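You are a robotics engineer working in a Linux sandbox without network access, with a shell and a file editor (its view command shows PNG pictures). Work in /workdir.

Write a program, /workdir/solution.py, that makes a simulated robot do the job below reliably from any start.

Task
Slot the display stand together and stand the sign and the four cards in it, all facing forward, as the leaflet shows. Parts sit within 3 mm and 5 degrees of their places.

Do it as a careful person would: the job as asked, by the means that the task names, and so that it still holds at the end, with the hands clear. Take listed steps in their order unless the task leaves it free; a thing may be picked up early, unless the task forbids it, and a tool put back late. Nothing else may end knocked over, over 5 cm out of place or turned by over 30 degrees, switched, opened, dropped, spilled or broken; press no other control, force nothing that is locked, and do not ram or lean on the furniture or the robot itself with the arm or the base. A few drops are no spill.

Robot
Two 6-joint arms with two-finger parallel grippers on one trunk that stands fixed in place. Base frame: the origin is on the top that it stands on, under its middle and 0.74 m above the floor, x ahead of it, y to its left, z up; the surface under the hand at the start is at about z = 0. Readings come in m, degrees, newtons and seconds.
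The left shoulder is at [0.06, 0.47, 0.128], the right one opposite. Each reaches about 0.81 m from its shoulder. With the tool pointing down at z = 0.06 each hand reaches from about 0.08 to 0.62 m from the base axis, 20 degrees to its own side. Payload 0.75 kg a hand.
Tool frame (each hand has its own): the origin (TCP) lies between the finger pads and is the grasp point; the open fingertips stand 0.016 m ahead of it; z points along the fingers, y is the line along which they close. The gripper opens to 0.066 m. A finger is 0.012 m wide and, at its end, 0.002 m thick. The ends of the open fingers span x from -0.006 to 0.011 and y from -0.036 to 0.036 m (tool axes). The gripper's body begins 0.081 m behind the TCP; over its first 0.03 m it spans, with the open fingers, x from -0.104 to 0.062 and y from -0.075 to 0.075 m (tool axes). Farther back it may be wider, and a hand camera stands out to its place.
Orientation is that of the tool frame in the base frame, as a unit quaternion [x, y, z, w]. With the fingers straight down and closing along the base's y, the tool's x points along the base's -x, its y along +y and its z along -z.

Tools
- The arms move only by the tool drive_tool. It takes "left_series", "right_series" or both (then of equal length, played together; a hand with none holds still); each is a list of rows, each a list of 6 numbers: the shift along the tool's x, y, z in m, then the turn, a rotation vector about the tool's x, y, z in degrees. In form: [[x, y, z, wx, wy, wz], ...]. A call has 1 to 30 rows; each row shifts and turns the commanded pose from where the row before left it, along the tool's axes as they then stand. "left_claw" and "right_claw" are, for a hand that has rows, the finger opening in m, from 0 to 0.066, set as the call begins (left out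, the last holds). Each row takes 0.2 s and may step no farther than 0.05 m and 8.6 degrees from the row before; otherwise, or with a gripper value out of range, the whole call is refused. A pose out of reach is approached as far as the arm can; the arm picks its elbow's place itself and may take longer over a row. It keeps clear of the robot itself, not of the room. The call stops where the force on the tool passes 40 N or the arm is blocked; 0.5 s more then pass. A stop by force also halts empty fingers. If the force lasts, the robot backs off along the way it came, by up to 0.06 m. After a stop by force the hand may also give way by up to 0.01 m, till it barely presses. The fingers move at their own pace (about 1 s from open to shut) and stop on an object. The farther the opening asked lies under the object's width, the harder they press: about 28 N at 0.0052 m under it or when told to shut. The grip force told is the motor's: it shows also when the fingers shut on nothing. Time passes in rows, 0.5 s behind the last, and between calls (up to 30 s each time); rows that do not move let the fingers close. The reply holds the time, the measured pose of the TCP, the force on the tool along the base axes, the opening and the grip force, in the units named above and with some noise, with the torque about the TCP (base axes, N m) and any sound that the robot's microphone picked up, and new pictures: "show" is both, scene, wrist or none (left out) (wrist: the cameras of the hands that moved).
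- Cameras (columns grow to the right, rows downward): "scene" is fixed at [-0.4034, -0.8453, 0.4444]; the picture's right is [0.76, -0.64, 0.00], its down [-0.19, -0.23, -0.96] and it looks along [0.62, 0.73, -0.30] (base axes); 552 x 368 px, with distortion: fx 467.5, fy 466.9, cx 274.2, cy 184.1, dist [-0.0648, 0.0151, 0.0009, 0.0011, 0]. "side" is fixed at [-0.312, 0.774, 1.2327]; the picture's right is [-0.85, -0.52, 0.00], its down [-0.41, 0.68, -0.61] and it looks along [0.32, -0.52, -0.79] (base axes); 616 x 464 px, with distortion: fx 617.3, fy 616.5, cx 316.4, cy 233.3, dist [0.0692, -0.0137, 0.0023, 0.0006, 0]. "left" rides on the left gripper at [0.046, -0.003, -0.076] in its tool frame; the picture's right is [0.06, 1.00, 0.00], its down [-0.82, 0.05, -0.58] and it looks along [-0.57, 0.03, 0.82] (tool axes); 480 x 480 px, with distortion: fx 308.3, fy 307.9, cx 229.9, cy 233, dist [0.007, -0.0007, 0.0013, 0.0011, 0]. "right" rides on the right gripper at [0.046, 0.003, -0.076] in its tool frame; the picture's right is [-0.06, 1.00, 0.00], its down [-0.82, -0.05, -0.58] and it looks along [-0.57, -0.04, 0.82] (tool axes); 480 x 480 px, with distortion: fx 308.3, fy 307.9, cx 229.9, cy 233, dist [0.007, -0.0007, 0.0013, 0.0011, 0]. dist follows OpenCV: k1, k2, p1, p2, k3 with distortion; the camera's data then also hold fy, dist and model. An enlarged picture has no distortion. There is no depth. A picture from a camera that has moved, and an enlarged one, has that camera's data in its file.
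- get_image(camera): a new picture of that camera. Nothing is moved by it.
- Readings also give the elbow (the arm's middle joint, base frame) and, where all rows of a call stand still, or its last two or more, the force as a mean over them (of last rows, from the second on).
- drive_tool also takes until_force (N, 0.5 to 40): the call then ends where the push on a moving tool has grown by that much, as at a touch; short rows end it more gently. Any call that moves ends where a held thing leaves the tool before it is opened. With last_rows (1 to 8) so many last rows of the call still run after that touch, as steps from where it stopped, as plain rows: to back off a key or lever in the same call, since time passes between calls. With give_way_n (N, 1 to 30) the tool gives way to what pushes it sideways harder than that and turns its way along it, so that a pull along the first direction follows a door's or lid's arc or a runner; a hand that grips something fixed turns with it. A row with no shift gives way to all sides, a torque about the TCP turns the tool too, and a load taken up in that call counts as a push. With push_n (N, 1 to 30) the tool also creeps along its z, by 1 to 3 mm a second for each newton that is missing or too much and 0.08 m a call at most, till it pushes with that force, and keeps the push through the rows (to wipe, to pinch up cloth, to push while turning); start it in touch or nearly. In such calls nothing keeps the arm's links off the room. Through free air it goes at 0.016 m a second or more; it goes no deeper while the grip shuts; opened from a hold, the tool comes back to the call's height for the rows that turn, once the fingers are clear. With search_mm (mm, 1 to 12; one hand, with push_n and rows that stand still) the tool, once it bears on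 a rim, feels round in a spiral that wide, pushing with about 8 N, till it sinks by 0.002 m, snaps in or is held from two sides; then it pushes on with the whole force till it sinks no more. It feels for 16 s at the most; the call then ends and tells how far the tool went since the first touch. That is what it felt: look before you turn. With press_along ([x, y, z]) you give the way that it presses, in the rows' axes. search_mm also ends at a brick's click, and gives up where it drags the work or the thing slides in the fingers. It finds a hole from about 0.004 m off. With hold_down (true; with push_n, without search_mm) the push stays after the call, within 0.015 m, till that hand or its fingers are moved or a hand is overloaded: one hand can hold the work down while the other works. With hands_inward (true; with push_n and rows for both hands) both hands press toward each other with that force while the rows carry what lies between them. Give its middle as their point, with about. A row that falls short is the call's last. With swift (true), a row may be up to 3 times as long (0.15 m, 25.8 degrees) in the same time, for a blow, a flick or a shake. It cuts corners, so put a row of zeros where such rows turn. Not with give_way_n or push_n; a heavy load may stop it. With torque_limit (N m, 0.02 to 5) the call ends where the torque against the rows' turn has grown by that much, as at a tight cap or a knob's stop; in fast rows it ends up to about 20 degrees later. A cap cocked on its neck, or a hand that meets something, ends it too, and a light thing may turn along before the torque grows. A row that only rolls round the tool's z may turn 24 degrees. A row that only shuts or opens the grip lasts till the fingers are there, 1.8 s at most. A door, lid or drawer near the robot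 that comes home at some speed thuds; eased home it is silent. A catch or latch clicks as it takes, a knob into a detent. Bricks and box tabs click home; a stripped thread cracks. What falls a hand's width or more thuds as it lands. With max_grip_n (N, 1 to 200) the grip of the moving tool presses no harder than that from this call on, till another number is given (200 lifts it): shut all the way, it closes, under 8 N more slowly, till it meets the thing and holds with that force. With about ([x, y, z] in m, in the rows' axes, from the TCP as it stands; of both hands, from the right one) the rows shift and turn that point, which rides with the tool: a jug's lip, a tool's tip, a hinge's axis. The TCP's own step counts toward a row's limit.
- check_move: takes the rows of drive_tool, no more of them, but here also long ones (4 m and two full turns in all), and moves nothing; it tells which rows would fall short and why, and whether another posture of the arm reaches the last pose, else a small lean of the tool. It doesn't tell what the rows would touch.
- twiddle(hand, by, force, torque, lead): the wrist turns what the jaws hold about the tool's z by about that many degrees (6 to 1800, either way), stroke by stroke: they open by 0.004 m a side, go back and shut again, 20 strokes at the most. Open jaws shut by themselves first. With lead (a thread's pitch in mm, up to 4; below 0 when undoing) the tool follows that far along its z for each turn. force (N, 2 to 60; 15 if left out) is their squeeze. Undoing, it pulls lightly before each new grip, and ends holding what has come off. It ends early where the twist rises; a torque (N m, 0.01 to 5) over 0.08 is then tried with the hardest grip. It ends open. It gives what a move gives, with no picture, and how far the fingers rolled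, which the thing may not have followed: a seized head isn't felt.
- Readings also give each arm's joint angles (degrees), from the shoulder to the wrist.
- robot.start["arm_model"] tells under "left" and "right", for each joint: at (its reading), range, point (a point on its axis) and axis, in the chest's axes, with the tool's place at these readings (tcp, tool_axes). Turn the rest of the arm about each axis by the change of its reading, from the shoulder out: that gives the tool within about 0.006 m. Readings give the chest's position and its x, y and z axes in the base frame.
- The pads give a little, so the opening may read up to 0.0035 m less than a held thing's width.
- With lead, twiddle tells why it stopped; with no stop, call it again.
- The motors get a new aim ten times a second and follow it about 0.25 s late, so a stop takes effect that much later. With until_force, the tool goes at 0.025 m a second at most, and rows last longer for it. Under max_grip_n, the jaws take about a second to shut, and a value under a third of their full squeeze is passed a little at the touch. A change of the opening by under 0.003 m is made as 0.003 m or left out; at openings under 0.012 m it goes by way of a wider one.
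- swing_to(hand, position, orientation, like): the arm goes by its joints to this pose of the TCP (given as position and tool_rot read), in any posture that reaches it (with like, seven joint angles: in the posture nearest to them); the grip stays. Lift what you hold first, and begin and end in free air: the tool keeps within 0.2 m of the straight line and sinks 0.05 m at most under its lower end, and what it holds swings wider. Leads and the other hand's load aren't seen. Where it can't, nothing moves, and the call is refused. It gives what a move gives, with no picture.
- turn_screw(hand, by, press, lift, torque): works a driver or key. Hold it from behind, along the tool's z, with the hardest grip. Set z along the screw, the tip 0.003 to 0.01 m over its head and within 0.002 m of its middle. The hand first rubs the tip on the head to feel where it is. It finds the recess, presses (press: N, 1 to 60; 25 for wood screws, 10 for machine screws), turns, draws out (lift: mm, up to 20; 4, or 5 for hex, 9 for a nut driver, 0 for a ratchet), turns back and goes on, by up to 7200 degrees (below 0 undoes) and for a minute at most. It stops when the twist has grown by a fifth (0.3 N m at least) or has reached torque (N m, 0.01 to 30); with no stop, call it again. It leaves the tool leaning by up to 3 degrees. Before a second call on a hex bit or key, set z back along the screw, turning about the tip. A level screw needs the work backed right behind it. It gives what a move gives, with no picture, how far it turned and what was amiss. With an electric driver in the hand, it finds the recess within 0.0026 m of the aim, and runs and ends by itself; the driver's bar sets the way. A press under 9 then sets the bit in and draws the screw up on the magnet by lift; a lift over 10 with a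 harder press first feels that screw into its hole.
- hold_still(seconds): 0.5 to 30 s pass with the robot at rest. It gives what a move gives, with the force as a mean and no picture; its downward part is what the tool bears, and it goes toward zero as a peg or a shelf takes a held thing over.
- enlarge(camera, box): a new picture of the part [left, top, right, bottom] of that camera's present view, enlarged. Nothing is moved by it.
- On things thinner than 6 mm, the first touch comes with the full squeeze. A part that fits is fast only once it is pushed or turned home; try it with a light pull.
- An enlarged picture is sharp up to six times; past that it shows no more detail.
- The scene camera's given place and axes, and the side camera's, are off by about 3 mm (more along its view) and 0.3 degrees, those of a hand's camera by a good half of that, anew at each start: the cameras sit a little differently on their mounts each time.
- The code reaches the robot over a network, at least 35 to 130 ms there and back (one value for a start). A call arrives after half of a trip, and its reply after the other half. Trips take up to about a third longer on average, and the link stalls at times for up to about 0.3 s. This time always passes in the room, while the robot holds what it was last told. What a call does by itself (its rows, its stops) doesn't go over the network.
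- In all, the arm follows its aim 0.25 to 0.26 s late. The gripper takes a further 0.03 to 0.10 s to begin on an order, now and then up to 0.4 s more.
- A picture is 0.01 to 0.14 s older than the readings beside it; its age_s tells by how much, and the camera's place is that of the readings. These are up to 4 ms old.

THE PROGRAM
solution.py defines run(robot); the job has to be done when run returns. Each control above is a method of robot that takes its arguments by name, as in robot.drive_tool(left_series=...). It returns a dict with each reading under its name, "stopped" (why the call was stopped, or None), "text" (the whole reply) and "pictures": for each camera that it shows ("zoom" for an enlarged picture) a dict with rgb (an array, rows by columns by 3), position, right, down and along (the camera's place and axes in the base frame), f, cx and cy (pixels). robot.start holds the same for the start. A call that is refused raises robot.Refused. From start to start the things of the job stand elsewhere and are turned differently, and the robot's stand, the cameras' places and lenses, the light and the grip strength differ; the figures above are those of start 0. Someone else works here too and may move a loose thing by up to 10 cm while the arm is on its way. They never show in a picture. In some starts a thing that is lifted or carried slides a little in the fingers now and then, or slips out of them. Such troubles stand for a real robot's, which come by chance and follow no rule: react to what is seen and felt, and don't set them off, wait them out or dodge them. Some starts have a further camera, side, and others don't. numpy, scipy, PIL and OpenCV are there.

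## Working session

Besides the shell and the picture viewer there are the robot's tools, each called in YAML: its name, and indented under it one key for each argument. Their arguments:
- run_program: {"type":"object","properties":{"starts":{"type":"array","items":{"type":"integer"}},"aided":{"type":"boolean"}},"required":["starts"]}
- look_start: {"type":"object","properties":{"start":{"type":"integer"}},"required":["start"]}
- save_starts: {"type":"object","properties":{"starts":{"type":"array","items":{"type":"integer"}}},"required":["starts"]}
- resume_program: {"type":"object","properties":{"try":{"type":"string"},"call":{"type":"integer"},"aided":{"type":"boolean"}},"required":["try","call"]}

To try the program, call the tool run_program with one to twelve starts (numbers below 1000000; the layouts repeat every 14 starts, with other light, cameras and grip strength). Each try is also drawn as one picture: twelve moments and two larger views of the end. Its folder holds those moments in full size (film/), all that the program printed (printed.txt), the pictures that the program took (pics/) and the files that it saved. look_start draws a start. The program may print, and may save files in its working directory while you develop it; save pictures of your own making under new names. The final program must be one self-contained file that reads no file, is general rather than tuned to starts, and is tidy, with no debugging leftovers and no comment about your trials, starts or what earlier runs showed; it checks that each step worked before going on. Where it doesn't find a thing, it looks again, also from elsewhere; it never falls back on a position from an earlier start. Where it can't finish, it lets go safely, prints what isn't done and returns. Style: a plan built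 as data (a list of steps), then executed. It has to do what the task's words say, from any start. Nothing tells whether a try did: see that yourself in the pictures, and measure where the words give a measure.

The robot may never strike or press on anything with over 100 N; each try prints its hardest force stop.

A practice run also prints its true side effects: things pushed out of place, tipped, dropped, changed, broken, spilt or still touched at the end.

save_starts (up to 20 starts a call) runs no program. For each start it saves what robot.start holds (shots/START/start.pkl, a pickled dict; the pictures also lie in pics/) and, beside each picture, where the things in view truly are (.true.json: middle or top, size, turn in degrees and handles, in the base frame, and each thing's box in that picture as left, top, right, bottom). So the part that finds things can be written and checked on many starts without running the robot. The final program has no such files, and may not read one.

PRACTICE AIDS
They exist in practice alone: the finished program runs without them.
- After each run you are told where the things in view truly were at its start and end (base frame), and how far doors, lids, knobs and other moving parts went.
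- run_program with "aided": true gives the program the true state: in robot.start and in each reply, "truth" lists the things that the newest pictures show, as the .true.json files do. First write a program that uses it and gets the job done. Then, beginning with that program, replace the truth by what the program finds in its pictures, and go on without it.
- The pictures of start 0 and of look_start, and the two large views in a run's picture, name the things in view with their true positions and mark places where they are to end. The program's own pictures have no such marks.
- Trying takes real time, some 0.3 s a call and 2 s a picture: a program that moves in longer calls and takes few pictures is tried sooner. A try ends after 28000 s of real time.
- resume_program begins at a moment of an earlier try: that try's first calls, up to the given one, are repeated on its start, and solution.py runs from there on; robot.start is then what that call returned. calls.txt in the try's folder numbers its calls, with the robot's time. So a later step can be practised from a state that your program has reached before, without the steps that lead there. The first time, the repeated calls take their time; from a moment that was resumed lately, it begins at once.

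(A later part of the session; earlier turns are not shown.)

```bash
cd /workdir && ls && wc -l src/*.py && cat tools/brief.sh && tools/brief.sh 040 | head -150
```

```text
exp
old
pics
runs
scratch
shots
solution.py
src
start0
tools
  222 src/a_geom.py
   92 src/b_parts.py
  298 src/c_vision.py
  238 src/d_arm.py
   81 src/e_plan.py
  206 src/f_world.py
  359 src/g_job.py
 1496 total
#!/bin/bash
for d in /workdir/runs/$1_start*; do echo "## $(basename $d)"; grep -h "===== \|STOPPED\|SOUND\|FAIL\|WIDE\|enter False\|leans\|NOTE" $d/log.txt | python3 -c "
import sys,re
out=[]
for l in sys.stdin:
    n,t=re.match(r'\[(\d+)\]\s*(.*)',l).groups()
    if 'leans' in t: out.append('L'+str(list(eval(t[6:]).values())).replace(' ',''))
    elif 'enter False' in t: out.append('F')
    elif t.startswith('===== straighten'): out.append('S:'+t.split()[2])
    elif t.startswith('====='): out.append(t[6:].replace(' card','').replace(' cheek','C').replace(' ledge','L'))
    elif 'WIDE' in t and 'FAIL' not in t:
        if int(n)>14: out.append(t.split()[0]+':wide'+(t[t.index('mv')+3:].replace(' ','') if 'mv' in t else ''))
    elif 'FAIL' in t: out.append(t.split()[0]+':FAIL')
    else: out.append('['+n+']'+t[:90].split(';')[0])
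print(' '.join(out))
"; tail -8 $d/log.txt | grep -h "Error\|Trouble" | cut -c1-200; done
## 040_start148
rightC leftC frontL middleL topL sign purple look41:wide[-3.3,0.5,2.2,0.6,-0.0,-0.2] look42:wide[1.2,-0.9,-7.5,-0.8,-0.3,-0.3] yellow green F pink finish L[5.4,-3.6,0.7,-0.3,-1.9] S:pink L[5.4,-4.3,0.5,-0.4,0.4] S:purple L[5.4,0.6,0.5,-0.4,0.4] S:sign L[-1.7,0.8,0.5,-0.4,0.3] S:sign L[1.2,1.0,0.6,-0.4,0.2] S:sign L[-1.8,0.8,0.6,-0.5,0.2] S:sign L[2.8,1.0,0.5,-0.5,-0.5] S:sign L[-0.8,0.7,0.6,-0.5,-0.5] [534]NOTE The stand is together, with the sign and the four cards in it.
## 040_start156
rightC leftC frontL middleL topL sign purple yellow green look54:wide[-0.0,-0.2,0.3,-0.4,-0.2,0.0] F pink finish L[-2.4,0.6,0.5,-5.3,-0.1] S:sign L[1.7,0.6,0.4,-5.3,-0.1] S:green L[1.5,0.9,0.4,-0.2,-0.1] S:sign L[-3.7,0.7,0.5,-0.1,-0.1] S:sign L[1.5,0.4,0.5,-0.1,-0.1] S:sign L[-2.6,0.5,0.5,-0.1,-0.2] S:sign L[0.9,0.5,0.5,-0.0,-0.1] S:sign L[-1.5,0.8,0.5,-0.1,-0.2] S:sign L[1.1,0.7,0.6,-0.0,-0.1] S:sign L[-1.1,0.7,0.5,-0.1,-0.1] S:sign L[1.3,0.4,0.6,-0.0,-0.1] S:sign L[-1.3,0.4,0.5,-0.1,-0.1] S:sign L[1.5,0.3,0.5,-0.1,-0.2] S:sign L[-1.4,0.4,0.6,-0.0,-0.1] S:sign L[1.4,0.3,0.6,-0.0,-0.1] S:sign L[-1.2,0.3,0.6,-0.1,-0.1] S:sign L[1.3,0.3,0.6,-0.0,-0.1] S:sign L[-1.4,0.3,0.6,-0.1,-0.1] S:sign L[1.4,0.4,0.6,-0.0,-0.1] S:sign L[-2.8,0.4,0.6,-0.1,-0.1] S:sign L[1.5,0.3,0.5,-0.1,-0.2] S:sign L[-2.2,0.5,0.5,-0.1,-0.1] S:sign L[1.7,0.4,0.5,-0.1,-0.1] S:sign L[-0.9,0.3,0.6,-0.0,-0.1] [921]NOTE The stand is together, with the sign and the four cards in it.
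## 040_start161
rightC look10:wide[-0.2,0.5,-4.5,0.5,-0.1,-0.0] leftC frontL middleL topL sign purple yellow green pink finish L[-5.1,-2.0,0.6,1.4,-0.1] S:sign L[-5.0,-3.1,0.5,1.6,-0.2] S:sign L[-5.0,-3.9,0.6,1.9,-0.2] S:sign L[1.1,-4.4,0.5,2.0,-0.3] S:green L[0.9,0.9,0.6,-0.3,-0.2] S:sign L[-1.5,0.7,0.6,-0.5,-0.2] S:sign L[0.3,0.6,0.6,-0.5,-0.3] [501]NOTE The stand is together, with the sign and the four cards in it.
## 040_start162
rightC leftC frontL middleL topL F sign purple look43:wide[0.3,8.2,0.8,0.4,-1.1,0.3] look44:wide[0.0,-5.7,2.4,0.3,0.3,-0.1] yellow green pink finish L[-5.2,0.8,0.3,-0.2,-0.2] S:sign L[-2.5,0.9,0.3,-0.1,-0.2] S:sign L[0.8,0.4,0.1,-0.2,-0.2] [399]NOTE The stand is together, with the sign and the four cards in it.
## 040_start163
rightC leftC frontL middleL topL sign purple yellow green pink finish look64:wide[-0.2,-0.2,-0.0,-0.0,-0.2,-0.5] L[-5.4,1.2,0.7,-0.3,-0.3] S:sign L[1.3,0.8,0.5,-0.3,-0.3] S:sign look78:wide[0.1,-0.2,0.9,-0.1,-0.4,-0.4] L[-1.8,0.4,0.5,-0.4,-0.3] S:sign L[0.7,0.8,0.5,-0.3,-0.3] [401]NOTE The stand is together, with the sign and the four cards in it.
## 040_start164
rightC leftC frontL middleL topL sign look39:wide[0.9,1.9,0.2,1.2,-0.2,-0.1] F look41:wide[0.6,1.4,0.2,0.9,-0.4,-0.0] F purple yellow green pink F finish L[-5.3,0.8,0.7,-0.4,-0.3] S:sign L[0.5,0.8,0.1,-0.4,-0.3] [450]NOTE The stand is together, with the sign and the four cards in it.
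## 040_start165
rightC leftC frontL look22:FAIL F middleL topL sign purple yellow look49:wide[-2.2,-0.6,1.0,0.2,-0.3,0.4] green pink finish L[-5.1,5.0,0.2,-0.0,-0.2] S:sign L[1.2,5.5,0.5,-0.2,-0.3] S:purple L[1.2,-0.0,0.3,-0.2,-0.4] S:sign look90:wide[-0.1,0.3,-1.1,-0.0,0.0,-0.1] L[-0.9,0.0,0.4,-0.2,-0.3] [410]NOTE The stand is together, with the sign and the four cards in it.
## 040_start166
rightC leftC frontL middleL look24:FAIL [120]NOTE middle ledge, attempt 1: the middle ledge is not where it was recover topL sign look39:wide[3.6,1.2,1.8,0.1,-0.1,-0.1] F look44:wide[-0.5,0.7,0.1,-0.1,-0.0,0.2] purple F yellow green look61:wide[-0.6,-1.4,1.1,-1.1,0.3,0.2] pink finish L[-5.1,0.3,0.3,5.1,2.6] S:sign L[1.9,0.2,0.2,5.1,2.8] S:pink L[2.0,0.2,0.2,5.0,-0.3] S:green L[2.0,0.2,0.2,-0.1,-0.3] S:sign L[-1.7,0.5,0.4,-0.3,-0.4] S:sign L[2.2,0.6,0.4,-0.3,-0.3] S:sign L[-1.7,0.5,0.4,-0.2,-0.3] S:sign L[1.3,0.5,0.3,-0.3,-0.3] S:sign L[-0.9,0.5,0.4,-0.3,-0.3] S:sign L[1.6,0.5,0.4,-0.3,-0.3] S:sign L[-0.8,0.5,0.3,-0.3,-0.3] [634]NOTE The stand is together, with the sign and the four cards in it.
## 040_start168
rightC leftC frontL middleL topL [163]STOPPED stopped in row 7 (left hand): the held thing left the tool [163]NOTE top ledge, attempt 1: stopped in row 7 (left hand): the held thing left the tool recover sign purple F yellow green look60:wide[-0.8,-0.7,0.3,-0.4,0.6,0.3] pink finish L[-0.4,0.2,0.3,5.0,1.7] S:pink L[-0.4,0.3,0.3,5.0,-0.1] S:green L[-0.0,0.2,0.2,-0.4,-0.3] [454]NOTE The stand is together, with the sign and the four cards in it.
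## 040_start169
rightC look9:wide[3.5,-0.1,-14.0,-0.4,-3.1,-0.1] leftC frontL middleL topL sign look39:wide[-1.0,3.7,0.8,2.3,0.2,0.2] purple yellow green pink finish L[-5.3,5.6,0.6,-0.3,-0.6] S:sign L[1.1,5.6,0.4,-0.3,-0.5] S:purple L[1.0,0.4,0.5,-0.3,-0.5] S:sign L[-1.5,0.3,0.4,-0.4,-0.6] S:sign L[1.0,0.2,0.5,-0.4,-0.5] S:sign L[-1.5,0.3,0.4,-0.3,-0.5] S:sign L[0.4,0.3,0.5,-0.4,-0.5] [499]NOTE The stand is together, with the sign and the four cards in it.
## 040_start170
rightC leftC frontL look22:FAIL middleL topL sign purple yellow green pink finish look63:wide[-0.3,0.5,0.6,-0.1,0.5,-0.2] L[1.7,0.3,0.3,0.1,1.3] S:pink L[1.9,0.2,0.4,0.2,0.0] S:sign L[-1.6,0.3,0.4,0.2,-0.1] S:sign L[1.8,0.2,0.3,0.2,-0.1] S:sign L[-1.0,0.4,0.4,0.3,-0.1] S:sign L[1.1,0.3,0.4,0.2,-0.1] S:sign L[-2.3,0.3,0.4,0.2,-0.1] S:sign L[2.0,0.4,0.5,0.2,-0.1] S:sign L[0.1,0.3,0.5,0.2,-0.0] [525]NOTE The stand is together, with the sign and the four cards in it.
## 040_start223
rightC leftC frontL look22:FAIL middleL topL sign purple look42:wide[-2.3,3.5,0.3,1.2,-0.5,0.4] yellow look47:wide[-3.6,1.0,1.6,0.2,-0.2,0.3] green look52:wide[-2.1,1.9,1.8,0.3,-0.2,0.4] look55:FAIL pink look58:wide[-7.1,1.2,1.6,0.4,-0.1,0.4] finish L[1.3,-5.0,-1.2,-0.2,0.6] S:yellow L[1.2,-5.0,1.1,-0.3,0.4] S:purple L[1.4,0.5,0.5,-0.2,0.3] S:sign look88:wide[0.1,0.3,-1.1,0.0,-0.3,-0.2] L[-2.2,0.3,0.6,-0.3,0.1] S:sign L[0.9,0.6,0.6,-0.4,-0.4] S:sign L[-0.1,0.6,0.6,-0.5,-0.5] [475]NOTE The stand is together, with the sign and the four cards in it.
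```

```bash
cd /workdir && cat src/e_plan.py src/g_job.py
```

```text
# ---------------------------------------------------------------- the plan

@dataclass(eq=False)
class Kind:
    """A kind of part and how it is handled. Lengths are in m."""

    shape: Shape
    side: str               # the hand that takes it
    grasps: list            # that hand's poses on the part, the best one first
    foot: float             # its lowest point, over its origin
    top: float              # its highest point
    wobble: float           # how far (degrees) it may tilt between the finger pads
    gap: float              # finger opening to take it with
    release: float          # finger opening to leave it with
    clear: float            # from this height over its seat on it touches nothing
    entry: float            # at this height over its seat it enters the tight fit
    play: tuple             # how near to the seat it has to be then, along x and y
    lean: float = 0.0       # for a plate that can lean in its slot, the lean (rad) that may stay


CHEEK = Kind(cheek_shape(), "left", [pointing_down(0.022, 0, 0.062)],
             foot=-0.0115, top=0.080, wobble=0.6, gap=0.032, release=0.032,
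             clear=0.0115, entry=0.0115, play=(0.0008, 0.0005))
LEDGE = Kind(ledge_shape(), "left",
             [pointing_down(0, y, z, -90) for z in (0.020, 0.025, 0.029) for y in (0, 0.033, -0.033)],
             foot=0, top=0.022, wobble=0.7, gap=0.042, release=0.038,
             clear=0.013, entry=0.005, play=(0.0005, 0.00025))
SIGN = Kind(sign_shape(), "right", [pointing_down(0, 0, 0.108, 90, -15)],
            foot=0, top=0.122, wobble=0.3, gap=0.026, release=0.018,
            clear=0.012, entry=0.012, play=(0.0004, 0.0007), lean=0.9 * DEG)
CARD = Kind(card_shape(), "right", [pointing_down(0, 0, 0.098, 90, -15)],
            foot=0, top=0.105, wobble=0.3, gap=0.026, release=0.016,
            clear=0.012, entry=0.012, play=(0.0004, 0.0007), lean=1.15 * DEG)


@dataclass(eq=False)
class Step:
    """Puts the named part on its seat, which is given in the host's axes."""

    name: str
    kind: Kind
    host: str
    seat: tuple


PLAN = [
    Step("right cheek", CHEEK, "plinth", (0, -0.060, 0.020)),
    Step("left cheek", CHEEK, "plinth", (0, 0.060, 0.020)),
    Step("front ledge", LEDGE, "plinth", (-0.044, 0, 0.027)),
    Step("middle ledge", LEDGE, "plinth", (0, 0, 0.057)),
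    Step("top ledge", LEDGE, "plinth", (0.044, 0, 0.087)),
    Step("sign", SIGN, "top ledge", (0, 0, 0.010)),
    Step("purple card", CARD, "middle ledge", (0, 0.041, 0.010)),
    Step("yellow card", CARD, "middle ledge", (0, -0.041, 0.010)),
    Step("green card", CARD, "front ledge", (0, 0.041, 0.010)),
    Step("pink card", CARD, "front ledge", (0, -0.041, 0.010)),
]

COLOURS = {"pink": (238, 165, 205), "purple": (120, 85, 185), "yellow": (225, 195, 65), "green": (40, 130, 105)}

# The views that the job begins with: what is looked for, by which hand and from where.
SURVEY = [
    ("plinth", "left", pointing_down(0.09, 0.03, 0.24)),
    ("plinth", "left", pointing_down(0.17, 0.13, 0.24, -90)),
    ("board", "left", pointing_down(0.0, 0.24, 0.2)),
    ("board", "left", pointing_down(0.06, 0.30, 0.2, -90)),
    ("plinth", "right", pointing_down(0.17, -0.1, 0.24, 90)),
    ("plinth", "right", pointing_down(0.09, -0.03, 0.24)),
    ("rack", "right", pointing_down(-0.02, -0.25, 0.25)),
]

# Further views, for a thing that the first one does not show.
LOOKOUTS = {
    "plinth": [("left", pointing_down(0.17, 0.20, 0.26, -90)), ("right", pointing_down(0.17, -0.20, 0.26, 90)),
               ("left", pointing_down(0.05, 0.15, 0.28, -45)), ("right", pointing_down(0.05, -0.15, 0.28, 45))],
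    "board": [("left", pointing_down(0.06, 0.33, 0.26, -90)), ("left", pointing_down(0.0, 0.24, 0.26)),
              ("left", pointing_down(0.2, 0.34, 0.26, -90))],
    "rack": [("right", pointing_down(-0.02, -0.25, 0.27)), ("right", pointing_down(0.04, -0.36, 0.27, 60))],
}


# ---------------------------------------------------------------- the job

ATTEMPTS, ROUNDS = 9, 30                    # at one step, and at straightening
QUARTER, TOPPLE = 90 * DEG, 58 * DEG        # turns of a ledge: onto its next face, and till it falls there
PINCH, LOOSE, FORK = 0.004, 0.0065, 0.018   # finger openings around a plate
FULL_LEAN, PROPPED = 4.8 * DEG, 2 * DEG     # leans of a plate: against its slot's wall, and on a finger


class Job:
    """Carries out the steps of the plan."""

    def __init__(self, robot):
        self.world = World(robot)
        self.belief, self.arms = self.world.belief, self.world.arms
        self.chosen = {"plinth": self.world.plinth}
        self.done, self.unseen, self.plumb, self.home = [], [], [], None

    def cast(self, step):
        """The step's part and the arm that handles it."""
        return self.chosen[step.name], self.arms[step.kind.side]

    def holds(self, step):
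        part, arm = self.cast(step)
        return part.rides_on(arm.hand)

    def grips(self, step):
        """Whether the fingers stand as far apart as the part is wide between them, less what the pads give."""
        part, arm = self.cast(step)
        across = np.abs(arm.hand.pose[:3, 1] @ part.pose[:3, :3]).argmax()
        width = np.ptp(part.shape.points[:, across])
        return max(width - 0.0021, 0.0002) < arm.opening < width + 0.001

    def seat(self, step, height=0.0):
        return self.chosen[step.host].pose @ rigid(step.seat) @ flat(0, 0, height)

    def offset(self, step):
        """The part's shift and turn from its seat."""
        return twist(inverse(self.seat(step)) @ self.chosen[step.name].pose)

    def in_place(self, step):
        offset = self.offset(step)
        return offset[2] < 0.002 and np.linalg.norm(offset[:2]) < 0.003 and abs(offset[3]) < 2 * DEG

    def lean(self, step):
        return self.offset(step)[4]

    def upright(self, step):
        """From the side a neighbour's edge can feign a slight lean, so a close look outweighs that."""
        return not step.kind.lean or abs(self.lean(step)) < (2.5 if step in self.plumb else 1) * step.kind.lean

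    def roll(self, step):
        """The turn about its length, in whole quarters, that a ledge lies in."""
        up = self.chosen[step.name].pose[2]
        return round(np.arctan2(-up[0], up[2]) / QUARTER) * QUARTER if step.kind is LEDGE else 0

    # ------------------------------------------------------------ looking at the stand

    def watch(self, side):
        """Puts a hand where its camera sees the front of the stand from the side."""
        x, y = self.world.plinth.pose[:2, 3]
        view = (pointing_down(max(x - 0.19, -0.03), y + 0.19, 0.2, -44, -20) if side == "left"
                else pointing_down(max(x - 0.11, 0.04), y - 0.21, 0.2, 60, -12))
        arm = self.arms[side]
        if np.linalg.norm((arm.hand.pose - view)[:3, 3]) > 0.025:
            self.world.view_from(arm, view)
        return arm

    def sight(self, step):
        """Measures, with both hands' cameras, how the step's part lies to its seat."""
        world, (part, arm) = self.world, self.cast(step)
        watcher = self.watch(OTHER[arm.side])
        outline = part.shape.points[::10]
        shots = [watcher.shoot(np.r_[apply(part.pose, outline), apply(self.seat(step), outline)]), arm.shoot()]
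        self.belief.blur(world.plinth, spread(0.4, 0.4, 0, 0, 0, 0.2))
        if self.holds(step):
            self.belief.blur(part, spread(0.3, 0.02, 0.3, step.kind.wobble / 3, 0.3, step.kind.wobble / 3), arm.hand)
            slight, large = [(part, SLID, arm.hand)], (part, SKEWED, arm.hand)
        else:
            self.belief.blur(part, spread(0.3, 0.3, 0.3, 0.3, 0.3, 0.3))
            slight, large = [], (part, TIPPED)
        stand = [world.plinth, *(self.chosen[done.name] for done in self.done if not done.kind.lean)]
        witnesses = sorted(stand, key=lambda member: -world.in_view(shots, member))[:2]
        for doubts, witness in product((slight, [large, (world.plinth, NUDGED)]), witnesses):
            if world.look(shots, [part, witness], *doubts):
                return
        raise Trouble(f"the {step.name} or the stand is not where it should be")

    # ------------------------------------------------------------ taking

    def confirm(self, step):
        """Checks, with the hand above it, that the part still lies where it was seen."""
        part, arm = self.cast(step)
        expected = part.pose
        self.belief.blur(part, spread(0.5, 0.5, 0.1, 0.1, 0.1, 0.3))
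        seen = self.world.look([arm.shoot()], [part], (part, NUDGED))
        if not seen or step.kind is LEDGE and np.linalg.norm((part.pose - expected)[:3, 3]) > 0.008:
            raise Trouble(f"the {step.name} is not where it was")
        self.home = part.parent, part.local

    def take(self, step):
        """Looks at the part from close by, grips it where the fingers have room, and lifts it a little.

        A ledge stands in no holder, so it is looked at once more just before the fingers go down.
        """
        world, kind, (part, arm) = self.world, step.kind, self.cast(step)
        grasps = [rolled(-self.roll(step)) @ grasp for grasp in kind.grasps]
        above = kind.top + 0.036 - kind.grasps[0][2, 3]
        world.view_from(arm, raised(part.pose @ grasps[0], above), kind.top + 0.06)
        self.confirm(step)
        arm.move(raised(part.pose @ grasps[0], above - 0.006), opening=kind.gap)
        grasp = min(grasps, key=lambda grasp: world.headroom(arm, part.pose @ grasp, -0.001))
        arm.move(raised(part.pose @ grasp, above - 0.012), 0.0025)
        if kind is LEDGE:
            self.confirm(step)
        arm.move(part.pose @ grasp, 0.0015, pace=0.01)
        arm.grip(0)
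        if not self.grips(step):
            raise Trouble(f"the {step.name} was not gripped")
        part.attach(arm.hand)
        held, closing = twist(grasp @ part.local), np.abs(grasp[:3, 1])
        world.put(part, arm.hand, inverse(grasp) @ rigid(held[:3] * (1 - closing), held[3:] * closing),
                  spread(2, 0.2, 2, kind.wobble, 1.5, kind.wobble), arm.hand)
        arm.move(raised(arm.hand.pose, 0.025), pace=0.008)

    def turn_over(self, step):
        """Lets a ledge that is not upright topple onto its next face, on the block that the cheeks stood in."""
        world, (part, arm), roll = self.world, self.cast(step), self.roll(step)
        way = -1 if roll == QUARTER else 1
        spot = world.groups["board"].pose @ flat(-0.03 * way, 0)
        pose = spot @ rolled(roll + way * TOPPLE) @ inverse(part.local)
        world.travel(arm, raised(pose, 0.02))
        arm.move(raised(pose, 0.001), pace=0.005)
        arm.grip(arm.opening + 0.009)
        world.put(part, None, spot @ rolled(roll + way * QUARTER), NUDGED)
        arm.move(arm.hand.pose @ flat(0, 0, -0.05), pace=0.008)

    # ------------------------------------------------------------ fitting

    def lead(self, step, height, shift=0.0):
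        """The part's pose on its way in, shifted so far toward one finger.

        A card leads with its inner corner, which cannot tip the ledge.
        """
        outward = np.sign(step.seat[1]) if step.kind.lean else 0
        aside = shift * step.kind.grasps[0][:3, 1] - (0, 0.0006 * outward, 0)
        return self.seat(step, height) @ rigid(aside, (2 * DEG * outward, 0, 0))

    def over(self, step, height, shift=0.0, ahead=0.0, aside=0.0):
        """The hand's pose that holds the part on its way in, or so far in front of and beside that."""
        return self.lead(step, height, shift) @ flat(-ahead, aside) @ inverse(self.chosen[step.name].local)

    def carry(self, step):
        """Takes the part over its seat, a little off so that the hand's camera sees both."""
        kind, arm = step.kind, self.arms[step.kind.side]
        self.watch(OTHER[arm.side])
        aside = 0.006 if arm.side == "left" else -0.006
        self.world.travel(arm, self.over(step, kind.clear + 0.023, ahead=0.012, aside=aside))
        self.sight(step)

    def enter(self, step, shift):
        """Leads the part's foot into its fit and tells whether it went in."""
        kind, (part, arm) = step.kind, self.cast(step)
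        foot = Frame(part, flat(0, 0, kind.foot))
        mouth = kind.foot + kind.entry
        arm.move(self.over(step, kind.clear + 0.011, ahead=0.001), 0.002)
        arm.move(self.over(step, kind.entry + 0.006), pace=0.004)
        self.sight(step)
        for press in (0.003, 0.004, 0.005, 0.006, 0.007, 0.008):
            arm.line_up(foot, self.lead(step, mouth, shift), kind.play)
            arm.lower(foot, self.lead(step, mouth - press, shift))
            if self.offset(step)[2] < kind.entry - 0.003:
                arm.follow(arm.path([self.over(step, -0.002, shift)], 0.003), learn=False)
                break
        self.sight(step)
        return self.offset(step)[2] < 0.55 * kind.entry

    def settle(self, step):
        """The part is no longer held: it lies about on its seat."""
        sigma = spread(0.5, 0.8, 1.5, 0.7, 2.5 if step.kind.lean else 1, 0.4)
        self.world.put(self.chosen[step.name], self.chosen[step.host], rigid(step.seat), sigma)

    def withdraw(self, step):
        """Opens the fingers a little and lifts them off the part."""
        kind, arm = step.kind, self.arms[step.kind.side]
        if kind.lean and arm.opening < PINCH:
            arm.grip(LOOSE)
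        if arm.opening < kind.release - 0.003:
            arm.grip(kind.release)
        arm.move(raised(arm.hand.pose, kind.top + 0.04 - kind.grasps[0][2, 3]), pace=0.012)

    def fit(self, step):
        """Puts the held part in, lets go and checks that it sits there."""
        self.carry(step)
        if not any(self.enter(step, shift) for shift in (0, 0, 0.0013, -0.0013)):
            raise Trouble(f"the {step.name} does not go in")
        self.settle(step)
        self.withdraw(step)
        self.sight(step)
        if not self.in_place(step):
            raise Trouble(f"the {step.name} does not sit in its place")

    # ------------------------------------------------------------ one step, with its mishaps

    def lose(self, step):
        """The part has left the fingers. A ledge may lie anywhere below; others are looked for in the slots."""
        part = self.chosen[step.name]
        if step.kind is LEDGE:
            self.world.put(part, None, part.pose, TUMBLED)
        elif np.linalg.norm(self.offset(step)[:2]) < 0.03:
            self.settle(step)
        else:
            self.world.put(part, *self.home, spread(1.5, 1.5, 1.5, 1, 2, 1))

    def recover(self, step):
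        """Backs off and looks anew: for the stand if the part is in the hand, else for the part.

        A ledge in the hand is also set down again, to be taken afresh.
        """
        part, arm = self.cast(step)
        if self.holds(step):
            arm.move(raised(arm.hand.pose, 0.03), pace=0.008)
            self.world.find(self.world.plinth)
        if step.kind is LEDGE:
            self.put_back(step)
            for height in (0.24, 0.18):
                x, y, _ = apply(part.pose, (0, 0, step.kind.top / 2))
                heading = np.arctan2(-part.pose[0, 1], part.pose[1, 1])
                self.world.find(part, (arm.side, flat(x, y, 0, heading) @ pointing_down(0, 0.06, height, -90)))
        elif not self.holds(step):
            self.withdraw(step)
            self.world.find(part)

    def put_back(self, step):
        """Lets go of the part; if the hand still holds it, then where it was taken."""
        part, arm = self.cast(step)
        if self.holds(step):
            with suppress(Trouble):
                pose = Frame(*self.home).pose @ inverse(part.local)
                self.world.travel(arm, raised(pose, 0.025))
                arm.move(raised(pose, 0.016), 0.001)
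                arm.move(pose, pace=0.004)
            part.attach(None)
        self.withdraw(step)

    def do(self, step):
        """Takes and fits the step's part, and begins again from a new look if that goes wrong."""
        self.chosen[step.name] = next(part for part in self.world.parts
                                      if step.name.endswith(part.name) and part not in self.chosen.values())
        for attempt in range(ATTEMPTS):
            try:
                if attempt:
                    self.recover(step)
                if not self.holds(step):
                    self.take(step)
                if self.roll(step):
                    self.turn_over(step)
                    continue
                self.fit(step)
                self.done.append(step)
                return
            except Trouble as trouble:
                print(f"{step.name}, attempt {attempt + 1}: {trouble}")
                if isinstance(trouble, Slipped) or self.holds(step) and not self.grips(step):
                    self.lose(step)
        self.put_back(step)
        raise Trouble(f"the {step.name} could not be fitted")

    # ------------------------------------------------------------ finishing

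    def inspect(self):
        """Looks at the plates in the stand from both sides, and from elsewhere for one that does not show."""
        points = np.concatenate([apply(part.pose, part.shape.points[::10]) for part in self.chosen.values()])
        shots = [self.watch(side).shoot(points) for side in self.arms]
        self.belief.blur(self.world.plinth, spread(1, 1, 0, 0, 0, 0.5))
        self.unseen = []
        for step in self.done:
            if step.kind.lean:
                part = self.chosen[step.name]
                self.world.put(part, part.parent, rigid(step.seat, (0, self.lean(step), 0)), LEANING)
                if not self.world.look(shots, [part], (part, 2 * LEANING)):
                    self.unseen.append(step)
        for step in self.unseen.copy():
            with suppress(Trouble):
                self.world.find(self.chosen[step.name])
                self.unseen.remove(step)

    def straighten(self, step):
        """Tips a plate upright with one finger, unless a close look shows that it stands plumb.

        At full lean its foot lies against the slot's other wall, and that wall then keeps it from falling on.
        """
        kind, arm = step.kind, self.arms[step.kind.side]
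        way, lever, free = np.sign(self.lean(step)), kind.top - 0.008, FORK / 2 - 0.001

        def fork(lean, aside=0.0, height=0.004):
            grasp = kind.grasps[0]
            return self.seat(step) @ flat(way * (lean * lever + aside), 0, kind.top + height - grasp[2, 3]) @ grasp

        arm.grip(FORK)
        self.world.travel(arm, fork(abs(self.lean(step)), height=0.036), 0.2)
        self.sight(step)
        if abs(self.lean(step)) < 0.7 * kind.lean:
            self.plumb.append(step)
            return
        self.plumb.clear()
        arm.move(fork(way * self.lean(step), height=0.024), 0.0015)
        arm.move(fork(way * self.lean(step)), pace=0.006)
        if way * self.lean(step) < FULL_LEAN - DEG:
            arm.move(fork(FULL_LEAN, 0.002), pace=0.003, opening=LOOSE)
        arm.move(fork(PROPPED, -free), pace=0.002, opening=FORK)
        for _ in range(5):
            self.settle(step)
            self.sight(step)
            short = way * self.lean(step)
            if short < 0.4 * DEG or arm.opening < LOOSE:
                break
            arm.grip(max(arm.opening - min(2 * short * lever, 0.004), PINCH))
        arm.grip(FORK)
        arm.move(raised(arm.hand.pose, 0.035), pace=0.008)

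    def finish(self):
        """Straightens leaning plates till a look finds all of them upright.

        The front ones come first, unless the sign leans forward into the hand's way.
        """
        for _ in range(ROUNDS):
            self.inspect()
            leaning = [step for step in self.done if step not in self.unseen and not self.upright(step)]
            if not leaning:
                return
            step = leaning[0] if leaning[0].kind is SIGN and self.lean(leaning[0]) < 0 else leaning[-1]
            try:
                self.straighten(step)
            except Trouble as trouble:
                print(f"{step.name}, straightening: {trouble}")
                self.withdraw(step)
        self.inspect()

    def undone(self):
        return [step.name for step in PLAN
                if step not in self.done or step in self.unseen or not (self.in_place(step) and self.upright(step))]


def run(robot):
    job = Job(robot)
    try:
        job.world.survey()
        for step in PLAN:
            job.do(step)
        job.finish()
    except Trouble as trouble:
        print(f"Stopped: {trouble}")
    undone = job.undone()
    if undone:
        print("Not done: " + ", ".join(undone))
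    else:
        print("The stand is together, with the sign and the four cards in it.")
```

```bash
cd /workdir && ls runs/040_start156 && python3 scratch/marg.py 040 2>&1 | tail -30; cat scratch/truth.py; cat tools/ed.py; cat tools/build.py
```

```text
calls.txt
film
film.png
log.txt
look001.jpg
look001.pkl
look002.jpg
look002.pkl
look003.jpg
look003.pkl
look004.jpg
look004.pkl
look005.jpg
look005.pkl
look006.jpg
look006.pkl
look007.jpg
look007.pkl
look008.jpg
look008.pkl
look009.jpg
look009.pkl
look010.jpg
look010.pkl
look011.jpg
look011.pkl
look012.jpg
look012.pkl
look013.jpg
look013.pkl
look014.jpg
look014.pkl
look015.jpg
look015.pkl
look016.jpg
look016.pkl
look017.jpg
look017.pkl
look018.jpg
look018.pkl
look019.jpg
look019.pkl
look020.jpg
look020.pkl
look021.jpg
look021.pkl
look022.jpg
look022.pkl
look023.jpg
look023.pkl
look024.jpg
look024.pkl
look025.jpg
look025.pkl
look026.jpg
look026.pkl
look027.jpg
look027.pkl
look028.jpg
look028.pkl
look029.jpg
look029.pkl
look030.jpg
look030.pkl
look031.jpg
look031.pkl
look032.jpg
look032.pkl
look033.jpg
look033.pkl
look034.jpg
look034.pkl
look035.jpg
look035.pkl
look036.jpg
look036.pkl
look037.jpg
look037.pkl
look038.jpg
look038.pkl
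look039.jpg
look039.pkl
look040.jpg
look040.pkl
look041.jpg
look041.pkl
look042.jpg
look042.pkl
look043.jpg
look043.pkl
look044.jpg
look044.pkl
look045.jpg
look045.pkl
look046.jpg
look046.pkl
look047.jpg
look047.pkl
look048.jpg
look048.pkl
look049.jpg
look049.pkl
look050.jpg
look050.pkl
look051.jpg
look051.pkl
look052.jpg
look052.pkl
look053.jpg
look053.pkl
look054.jpg
look054.pkl
look055.jpg
look055.pkl
look056.jpg
look056.pkl
look057.jpg
look057.pkl
look058.jpg
look058.pkl
look059.jpg
look059.pkl
look060.jpg
look060.pkl
look061.jpg
look061.pkl
look062.jpg
look062.pkl
look063.jpg
look063.pkl
look064.jpg
look064.pkl
look065.jpg
look065.pkl
look066.jpg
look066.pkl
look067.jpg
look067.pkl
look068.jpg
look068.pkl
look069.jpg
look069.pkl
look070.jpg
look070.pkl
look071.jpg
look071.pkl
look072.jpg
look072.pkl
look073.jpg
look073.pkl
look074.jpg
look074.pkl
look075.jpg
look075.pkl
look076.jpg
look076.pkl
look077.jpg
look077.pkl
look078.jpg
look078.pkl
look079.jpg
look079.pkl
look080.jpg
look080.pkl
look081.jpg
look081.pkl
look082.jpg
look082.pkl
look083.jpg
look083.pkl
look084.jpg
look084.pkl
look085.jpg
look085.pkl
look086.jpg
look086.pkl
look087.jpg
look087.pkl
look088.jpg
look088.pkl
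look089.jpg
look089.pkl
look090.jpg
look090.pkl
look091.jpg
look091.pkl
look092.jpg
look092.pkl
look093.jpg
look093.pkl
look094.jpg
look094.pkl
look095.jpg
look095.pkl
look096.jpg
look096.pkl
look097.jpg
look097.pkl
look098.jpg
look098.pkl
look099.jpg
look099.pkl
look100.jpg
look100.pkl
look101.jpg
look101.pkl
look102.jpg
look102.pkl
look103.jpg
look103.pkl
look104.jpg
look104.pkl
look105.jpg
look105.pkl
look106.jpg
look106.pkl
look107.jpg
look107.pkl
look108.jpg
look108.pkl
look109.jpg
look109.pkl
look110.jpg
look110.pkl
look111.jpg
look111.pkl
look112.jpg
look112.pkl
look113.jpg
look113.pkl
look114.jpg
look114.pkl
look115.jpg
look115.pkl
look116.jpg
look116.pkl
look117.jpg
look117.pkl
look118.jpg
look118.pkl
look119.jpg
look119.pkl
look120.jpg
look120.pkl
look121.jpg
look121.pkl
look122.jpg
look122.pkl
look123.jpg
look123.pkl
look124.jpg
look124.pkl
look125.jpg
look125.pkl
look126.jpg
look126.pkl
look127.jpg
look127.pkl
look128.jpg
look128.pkl
look129.jpg
look129.pkl
look130.jpg
look130.pkl
look131.jpg
look131.pkl
look132.jpg
look132.pkl
look133.jpg
look133.pkl
look134.jpg
look134.pkl
look135.jpg
look135.pkl
look136.jpg
look136.pkl
look137.jpg
look137.pkl
look138.jpg
look138.pkl
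look139.jpg
look139.pkl
look140.jpg
look140.pkl
look141.jpg
look141.pkl
look142.jpg
look142.pkl
look143.jpg
look143.pkl
look144.jpg
look144.pkl
look145.jpg
look145.pkl
look146.jpg
look146.pkl
look147.jpg
look147.pkl
look148.jpg
look148.pkl
look149.jpg
look149.pkl
look150.jpg
look150.pkl
look151.jpg
look151.pkl
look152.jpg
look152.pkl
look153.jpg
look153.pkl
look154.jpg
look154.pkl
look155.jpg
look155.pkl
look156.jpg
look156.pkl
look157.jpg
look157.pkl
look158.jpg
look158.pkl
look159.jpg
look159.pkl
look160.jpg
look160.pkl
look161.jpg
look161.pkl
look162.jpg
look162.pkl
look163.jpg
look163.pkl
look164.jpg
look164.pkl
look165.jpg
look165.pkl
look166.jpg
look166.pkl
look167.jpg
look167.pkl
look168.jpg
look168.pkl
look169.jpg
look169.pkl
look170.jpg
look170.pkl
look171.jpg
look171.pkl
look172.jpg
look172.pkl
look173.jpg
look173.pkl
look174.jpg
look174.pkl
look175.jpg
look175.pkl
look176.jpg
look176.pkl
look177.jpg
look177.pkl
look178.jpg
look178.pkl
look179.jpg
look179.pkl
look180.jpg
look180.pkl
look181.jpg
look181.pkl
look182.jpg
look182.pkl
look183.jpg
look183.pkl
look184.jpg
look184.pkl
look185.jpg
look185.pkl
look186.jpg
look186.pkl
look187.jpg
look187.pkl
look188.jpg
look188.pkl
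look189.jpg
look189.pkl
look190.jpg
look190.pkl
look191.jpg
look191.pkl
look192.jpg
look192.pkl
look193.jpg
look193.pkl
look194.jpg
look194.pkl
look195.jpg
look195.pkl
look196.jpg
look196.pkl
look197.jpg
look197.pkl
look198.jpg
look198.pkl
look199.jpg
look199.pkl
look200.jpg
look200.pkl
look201.jpg
look201.pkl
look202.jpg
look202.pkl
look203.jpg
look203.pkl
look204.jpg
look204.pkl
look205.jpg
look205.pkl
look206.jpg
look206.pkl
look207.jpg
look207.pkl
look208.jpg
look208.pkl
look209.jpg
look209.pkl
look210.jpg
look210.pkl
look211.jpg
look211.pkl
look212.jpg
look212.pkl
look213.jpg
look213.pkl
look214.jpg
look214.pkl
look215.jpg
look215.pkl
look216.jpg
look216.pkl
look217.jpg
look217.pkl
look218.jpg
look218.pkl
look219.jpg
look219.pkl
look220.jpg
look220.pkl
look221.jpg
look221.pkl
look222.jpg
look222.pkl
look223.jpg
look223.pkl
look224.jpg
look224.pkl
look225.jpg
look225.pkl
look226.jpg
look226.pkl
look227.jpg
look227.pkl
look228.jpg
look228.pkl
look229.jpg
look229.pkl
look230.jpg
look230.pkl
look231.jpg
look231.pkl
look232.jpg
look232.pkl
look233.jpg
look233.pkl
look234.jpg
look234.pkl
look235.jpg
look235.pkl
look236.jpg
look236.pkl
look237.jpg
look237.pkl
look238.jpg
look238.pkl
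look239.jpg
look239.pkl
look240.jpg
look240.pkl
look241.jpg
look241.pkl
look242.jpg
look242.pkl
look243.jpg
look243.pkl
look244.jpg
look244.pkl
look245.jpg
look245.pkl
look246.jpg
look246.pkl
look247.jpg
look247.pkl
look248.jpg
look248.pkl
look249.jpg
look249.pkl
look250.jpg
look250.pkl
look251.jpg
look251.pkl
look252.jpg
look252.pkl
look253.jpg
look253.pkl
look254.jpg
look254.pkl
look255.jpg
look255.pkl
look256.jpg
look256.pkl
look257.jpg
look257.pkl
look258.jpg
look258.pkl
look259.jpg
look259.pkl
look260.jpg
look260.pkl
look261.jpg
look261.pkl
look262.jpg
look262.pkl
look263.jpg
look263.pkl
look264.jpg
look264.pkl
look265.jpg
look265.pkl
look266.jpg
look266.pkl
moves.pkl
pics
printed.txt
snap0014.pkl
snap0041.pkl
snap0074.pkl
snap0112.pkl
snap0148.pkl
snap0181.pkl
snap0225.pkl
snap0260.pkl
snap0295.pkl
snap0349.pkl
snap0386.pkl
snap0390.pkl
snap0416.pkl
snap0438.pkl
snap0459.pkl
snap0483.pkl
snap0500.pkl
snap0526.pkl
snap0545.pkl
snap0568.pkl
snap0588.pkl
snap0614.pkl
snap0636.pkl
snap0663.pkl
snap0684.pkl
snap0706.pkl
snap0729.pkl
snap0752.pkl
snap0775.pkl
snap0807.pkl
snap0825.pkl
snap0857.pkl
snap0877.pkl
snap0903.pkl
snap0921.pkl
solution.py
12
top ledge     mean [ 0.05 -0.26  0.45 -0.23] sd [ 0.37  0.23  0.22  0.09] top norms [ 0.43  0.59  0.61  0.62  0.80  0.83]
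middle ledge  mean [ 0.18 -0.13  0.38 -0.27] sd [ 0.31  0.21  0.21  0.10] top norms [ 0.35  0.44  0.55  0.60  0.62  0.80]
front ledge   mean [ 0.14  0.01  0.42  0.23] sd [ 0.34  0.23  0.14  0.13] top norms [ 0.42  0.48  0.53  0.55  0.62  0.65]
sign          mean [-0.42 -0.42  1.01 -0.29] sd [ 0.71  0.64  0.50  0.62] top norms [ 1.15  1.22  1.27  1.32  1.69  1.88]
purple card   mean [ 0.36 -0.11  0.63  0.18] sd [ 0.38  0.43  0.27  0.22] top norms [ 0.71  0.81  0.83  0.91  0.93  1.01]
yellow card   mean [ 0.39  0.11  0.60  0.14] sd [ 0.38  0.37  0.28  0.11] top norms [ 0.64  0.65  0.70  0.89  0.92  1.11]
green card    mean [ 0.15  0.03  0.57 -0.07] sd [ 0.41  0.45  0.28  0.16] top norms [ 0.50  0.71  0.86  0.90  0.90  0.92]
040_start156 [-1.86  0.26  1.88 -1.04] [-0.74 -0.31]
040_start168 [ 0.29 -1.66  1.69 -0.17] [ 0.40 -0.73]
040_start148 [-1.23  0.49  1.32 -1.03] [ 0.12  0.19]
040_start166 [-0.85 -0.94  1.27 -0.98] [ 0.54 -0.28]
040_start165 [-1.10 -0.53  1.22 -1.18] [ 0.35 -0.47]
040_start170 [ 0.15 -1.14  1.15 -0.12] [ 0.50 -0.35]
040_start162 [ 0.35 -0.91  0.98  0.72] [-0.24 -0.18]
040_start223 [-0.91  0.17  0.93 -0.56] [-0.11 -0.22]
040_start161 [-0.20 -0.62  0.65  0.11] [-0.17 -0.15]
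040_start163 [ 0.40 -0.19  0.45  0.44] [ 0.11 -0.42]
040_start169 [ 0.05  0.29  0.30  0.04] [ 0.14 -0.15]
040_start164 [-0.11 -0.25  0.27  0.29] [-0.36  0.00]
purple 040_start168 [ 0.21 -0.98  1.01  0.07] [-0.02 -0.09]
purple 040_start170 [ 0.78 -0.51  0.93  0.06] [ 0.63 -0.48]
purple 040_start161 [ 0.69  0.59  0.91  0.37] [ 0.31  0.16]
purple 040_start164 [ 0.57 -0.61  0.83  0.54] [ 0.05 -0.15]
import sys,numpy as np
np.set_printoptions(precision=1,suppress=True,linewidth=200,floatmode='fixed',sign=' ')
N=[(0,60),(0,-60),(44,0),(0,0),(-44,0),(-44,41),(-44,-41),(0,41),(0,-41),(44,0)]
for line in sys.stdin:
    v=[int(t) for t in line.split()]
    if not v: continue
    k,p,r=v[0],v[1:4],np.reshape(v[4:],(-1,2))
    a=np.radians(p[2]+90);R=np.array([[np.cos(a),-np.sin(a)],[np.sin(a),np.cos(a)]])
    d=np.linalg.norm((r-p[:2])@R-N,axis=1)
    print(k,d,'max %.1f'%d.max())
def sub(f,a,b):
    f='/workdir/'+f; s=open(f).read(); assert s.count(a)==1,(f,s.count(a),a); open(f,'w').write(s.replace(a,b))
def cut(f,a,b,new):
    f='/workdir/'+f; s=open(f).read(); i=s.index(a); k=s.index(b,i); open(f,'w').write(s[:i]+new+s[k:])
import sys,glob
src=''.join(open(f).read() for f in sorted(glob.glob('/workdir/src/*.py')))
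if 'final' not in sys.argv:
    hooks=open('/workdir/tools/hooks.py').read()+''.join(open(f).read() for f in sys.argv[1:])
    src+=open('/workdir/tools/dev.py').read().replace('HOOKS\n',hooks)
open('/workdir/solution.py','w').write(src)
compile(src,'solution.py','exec')
```

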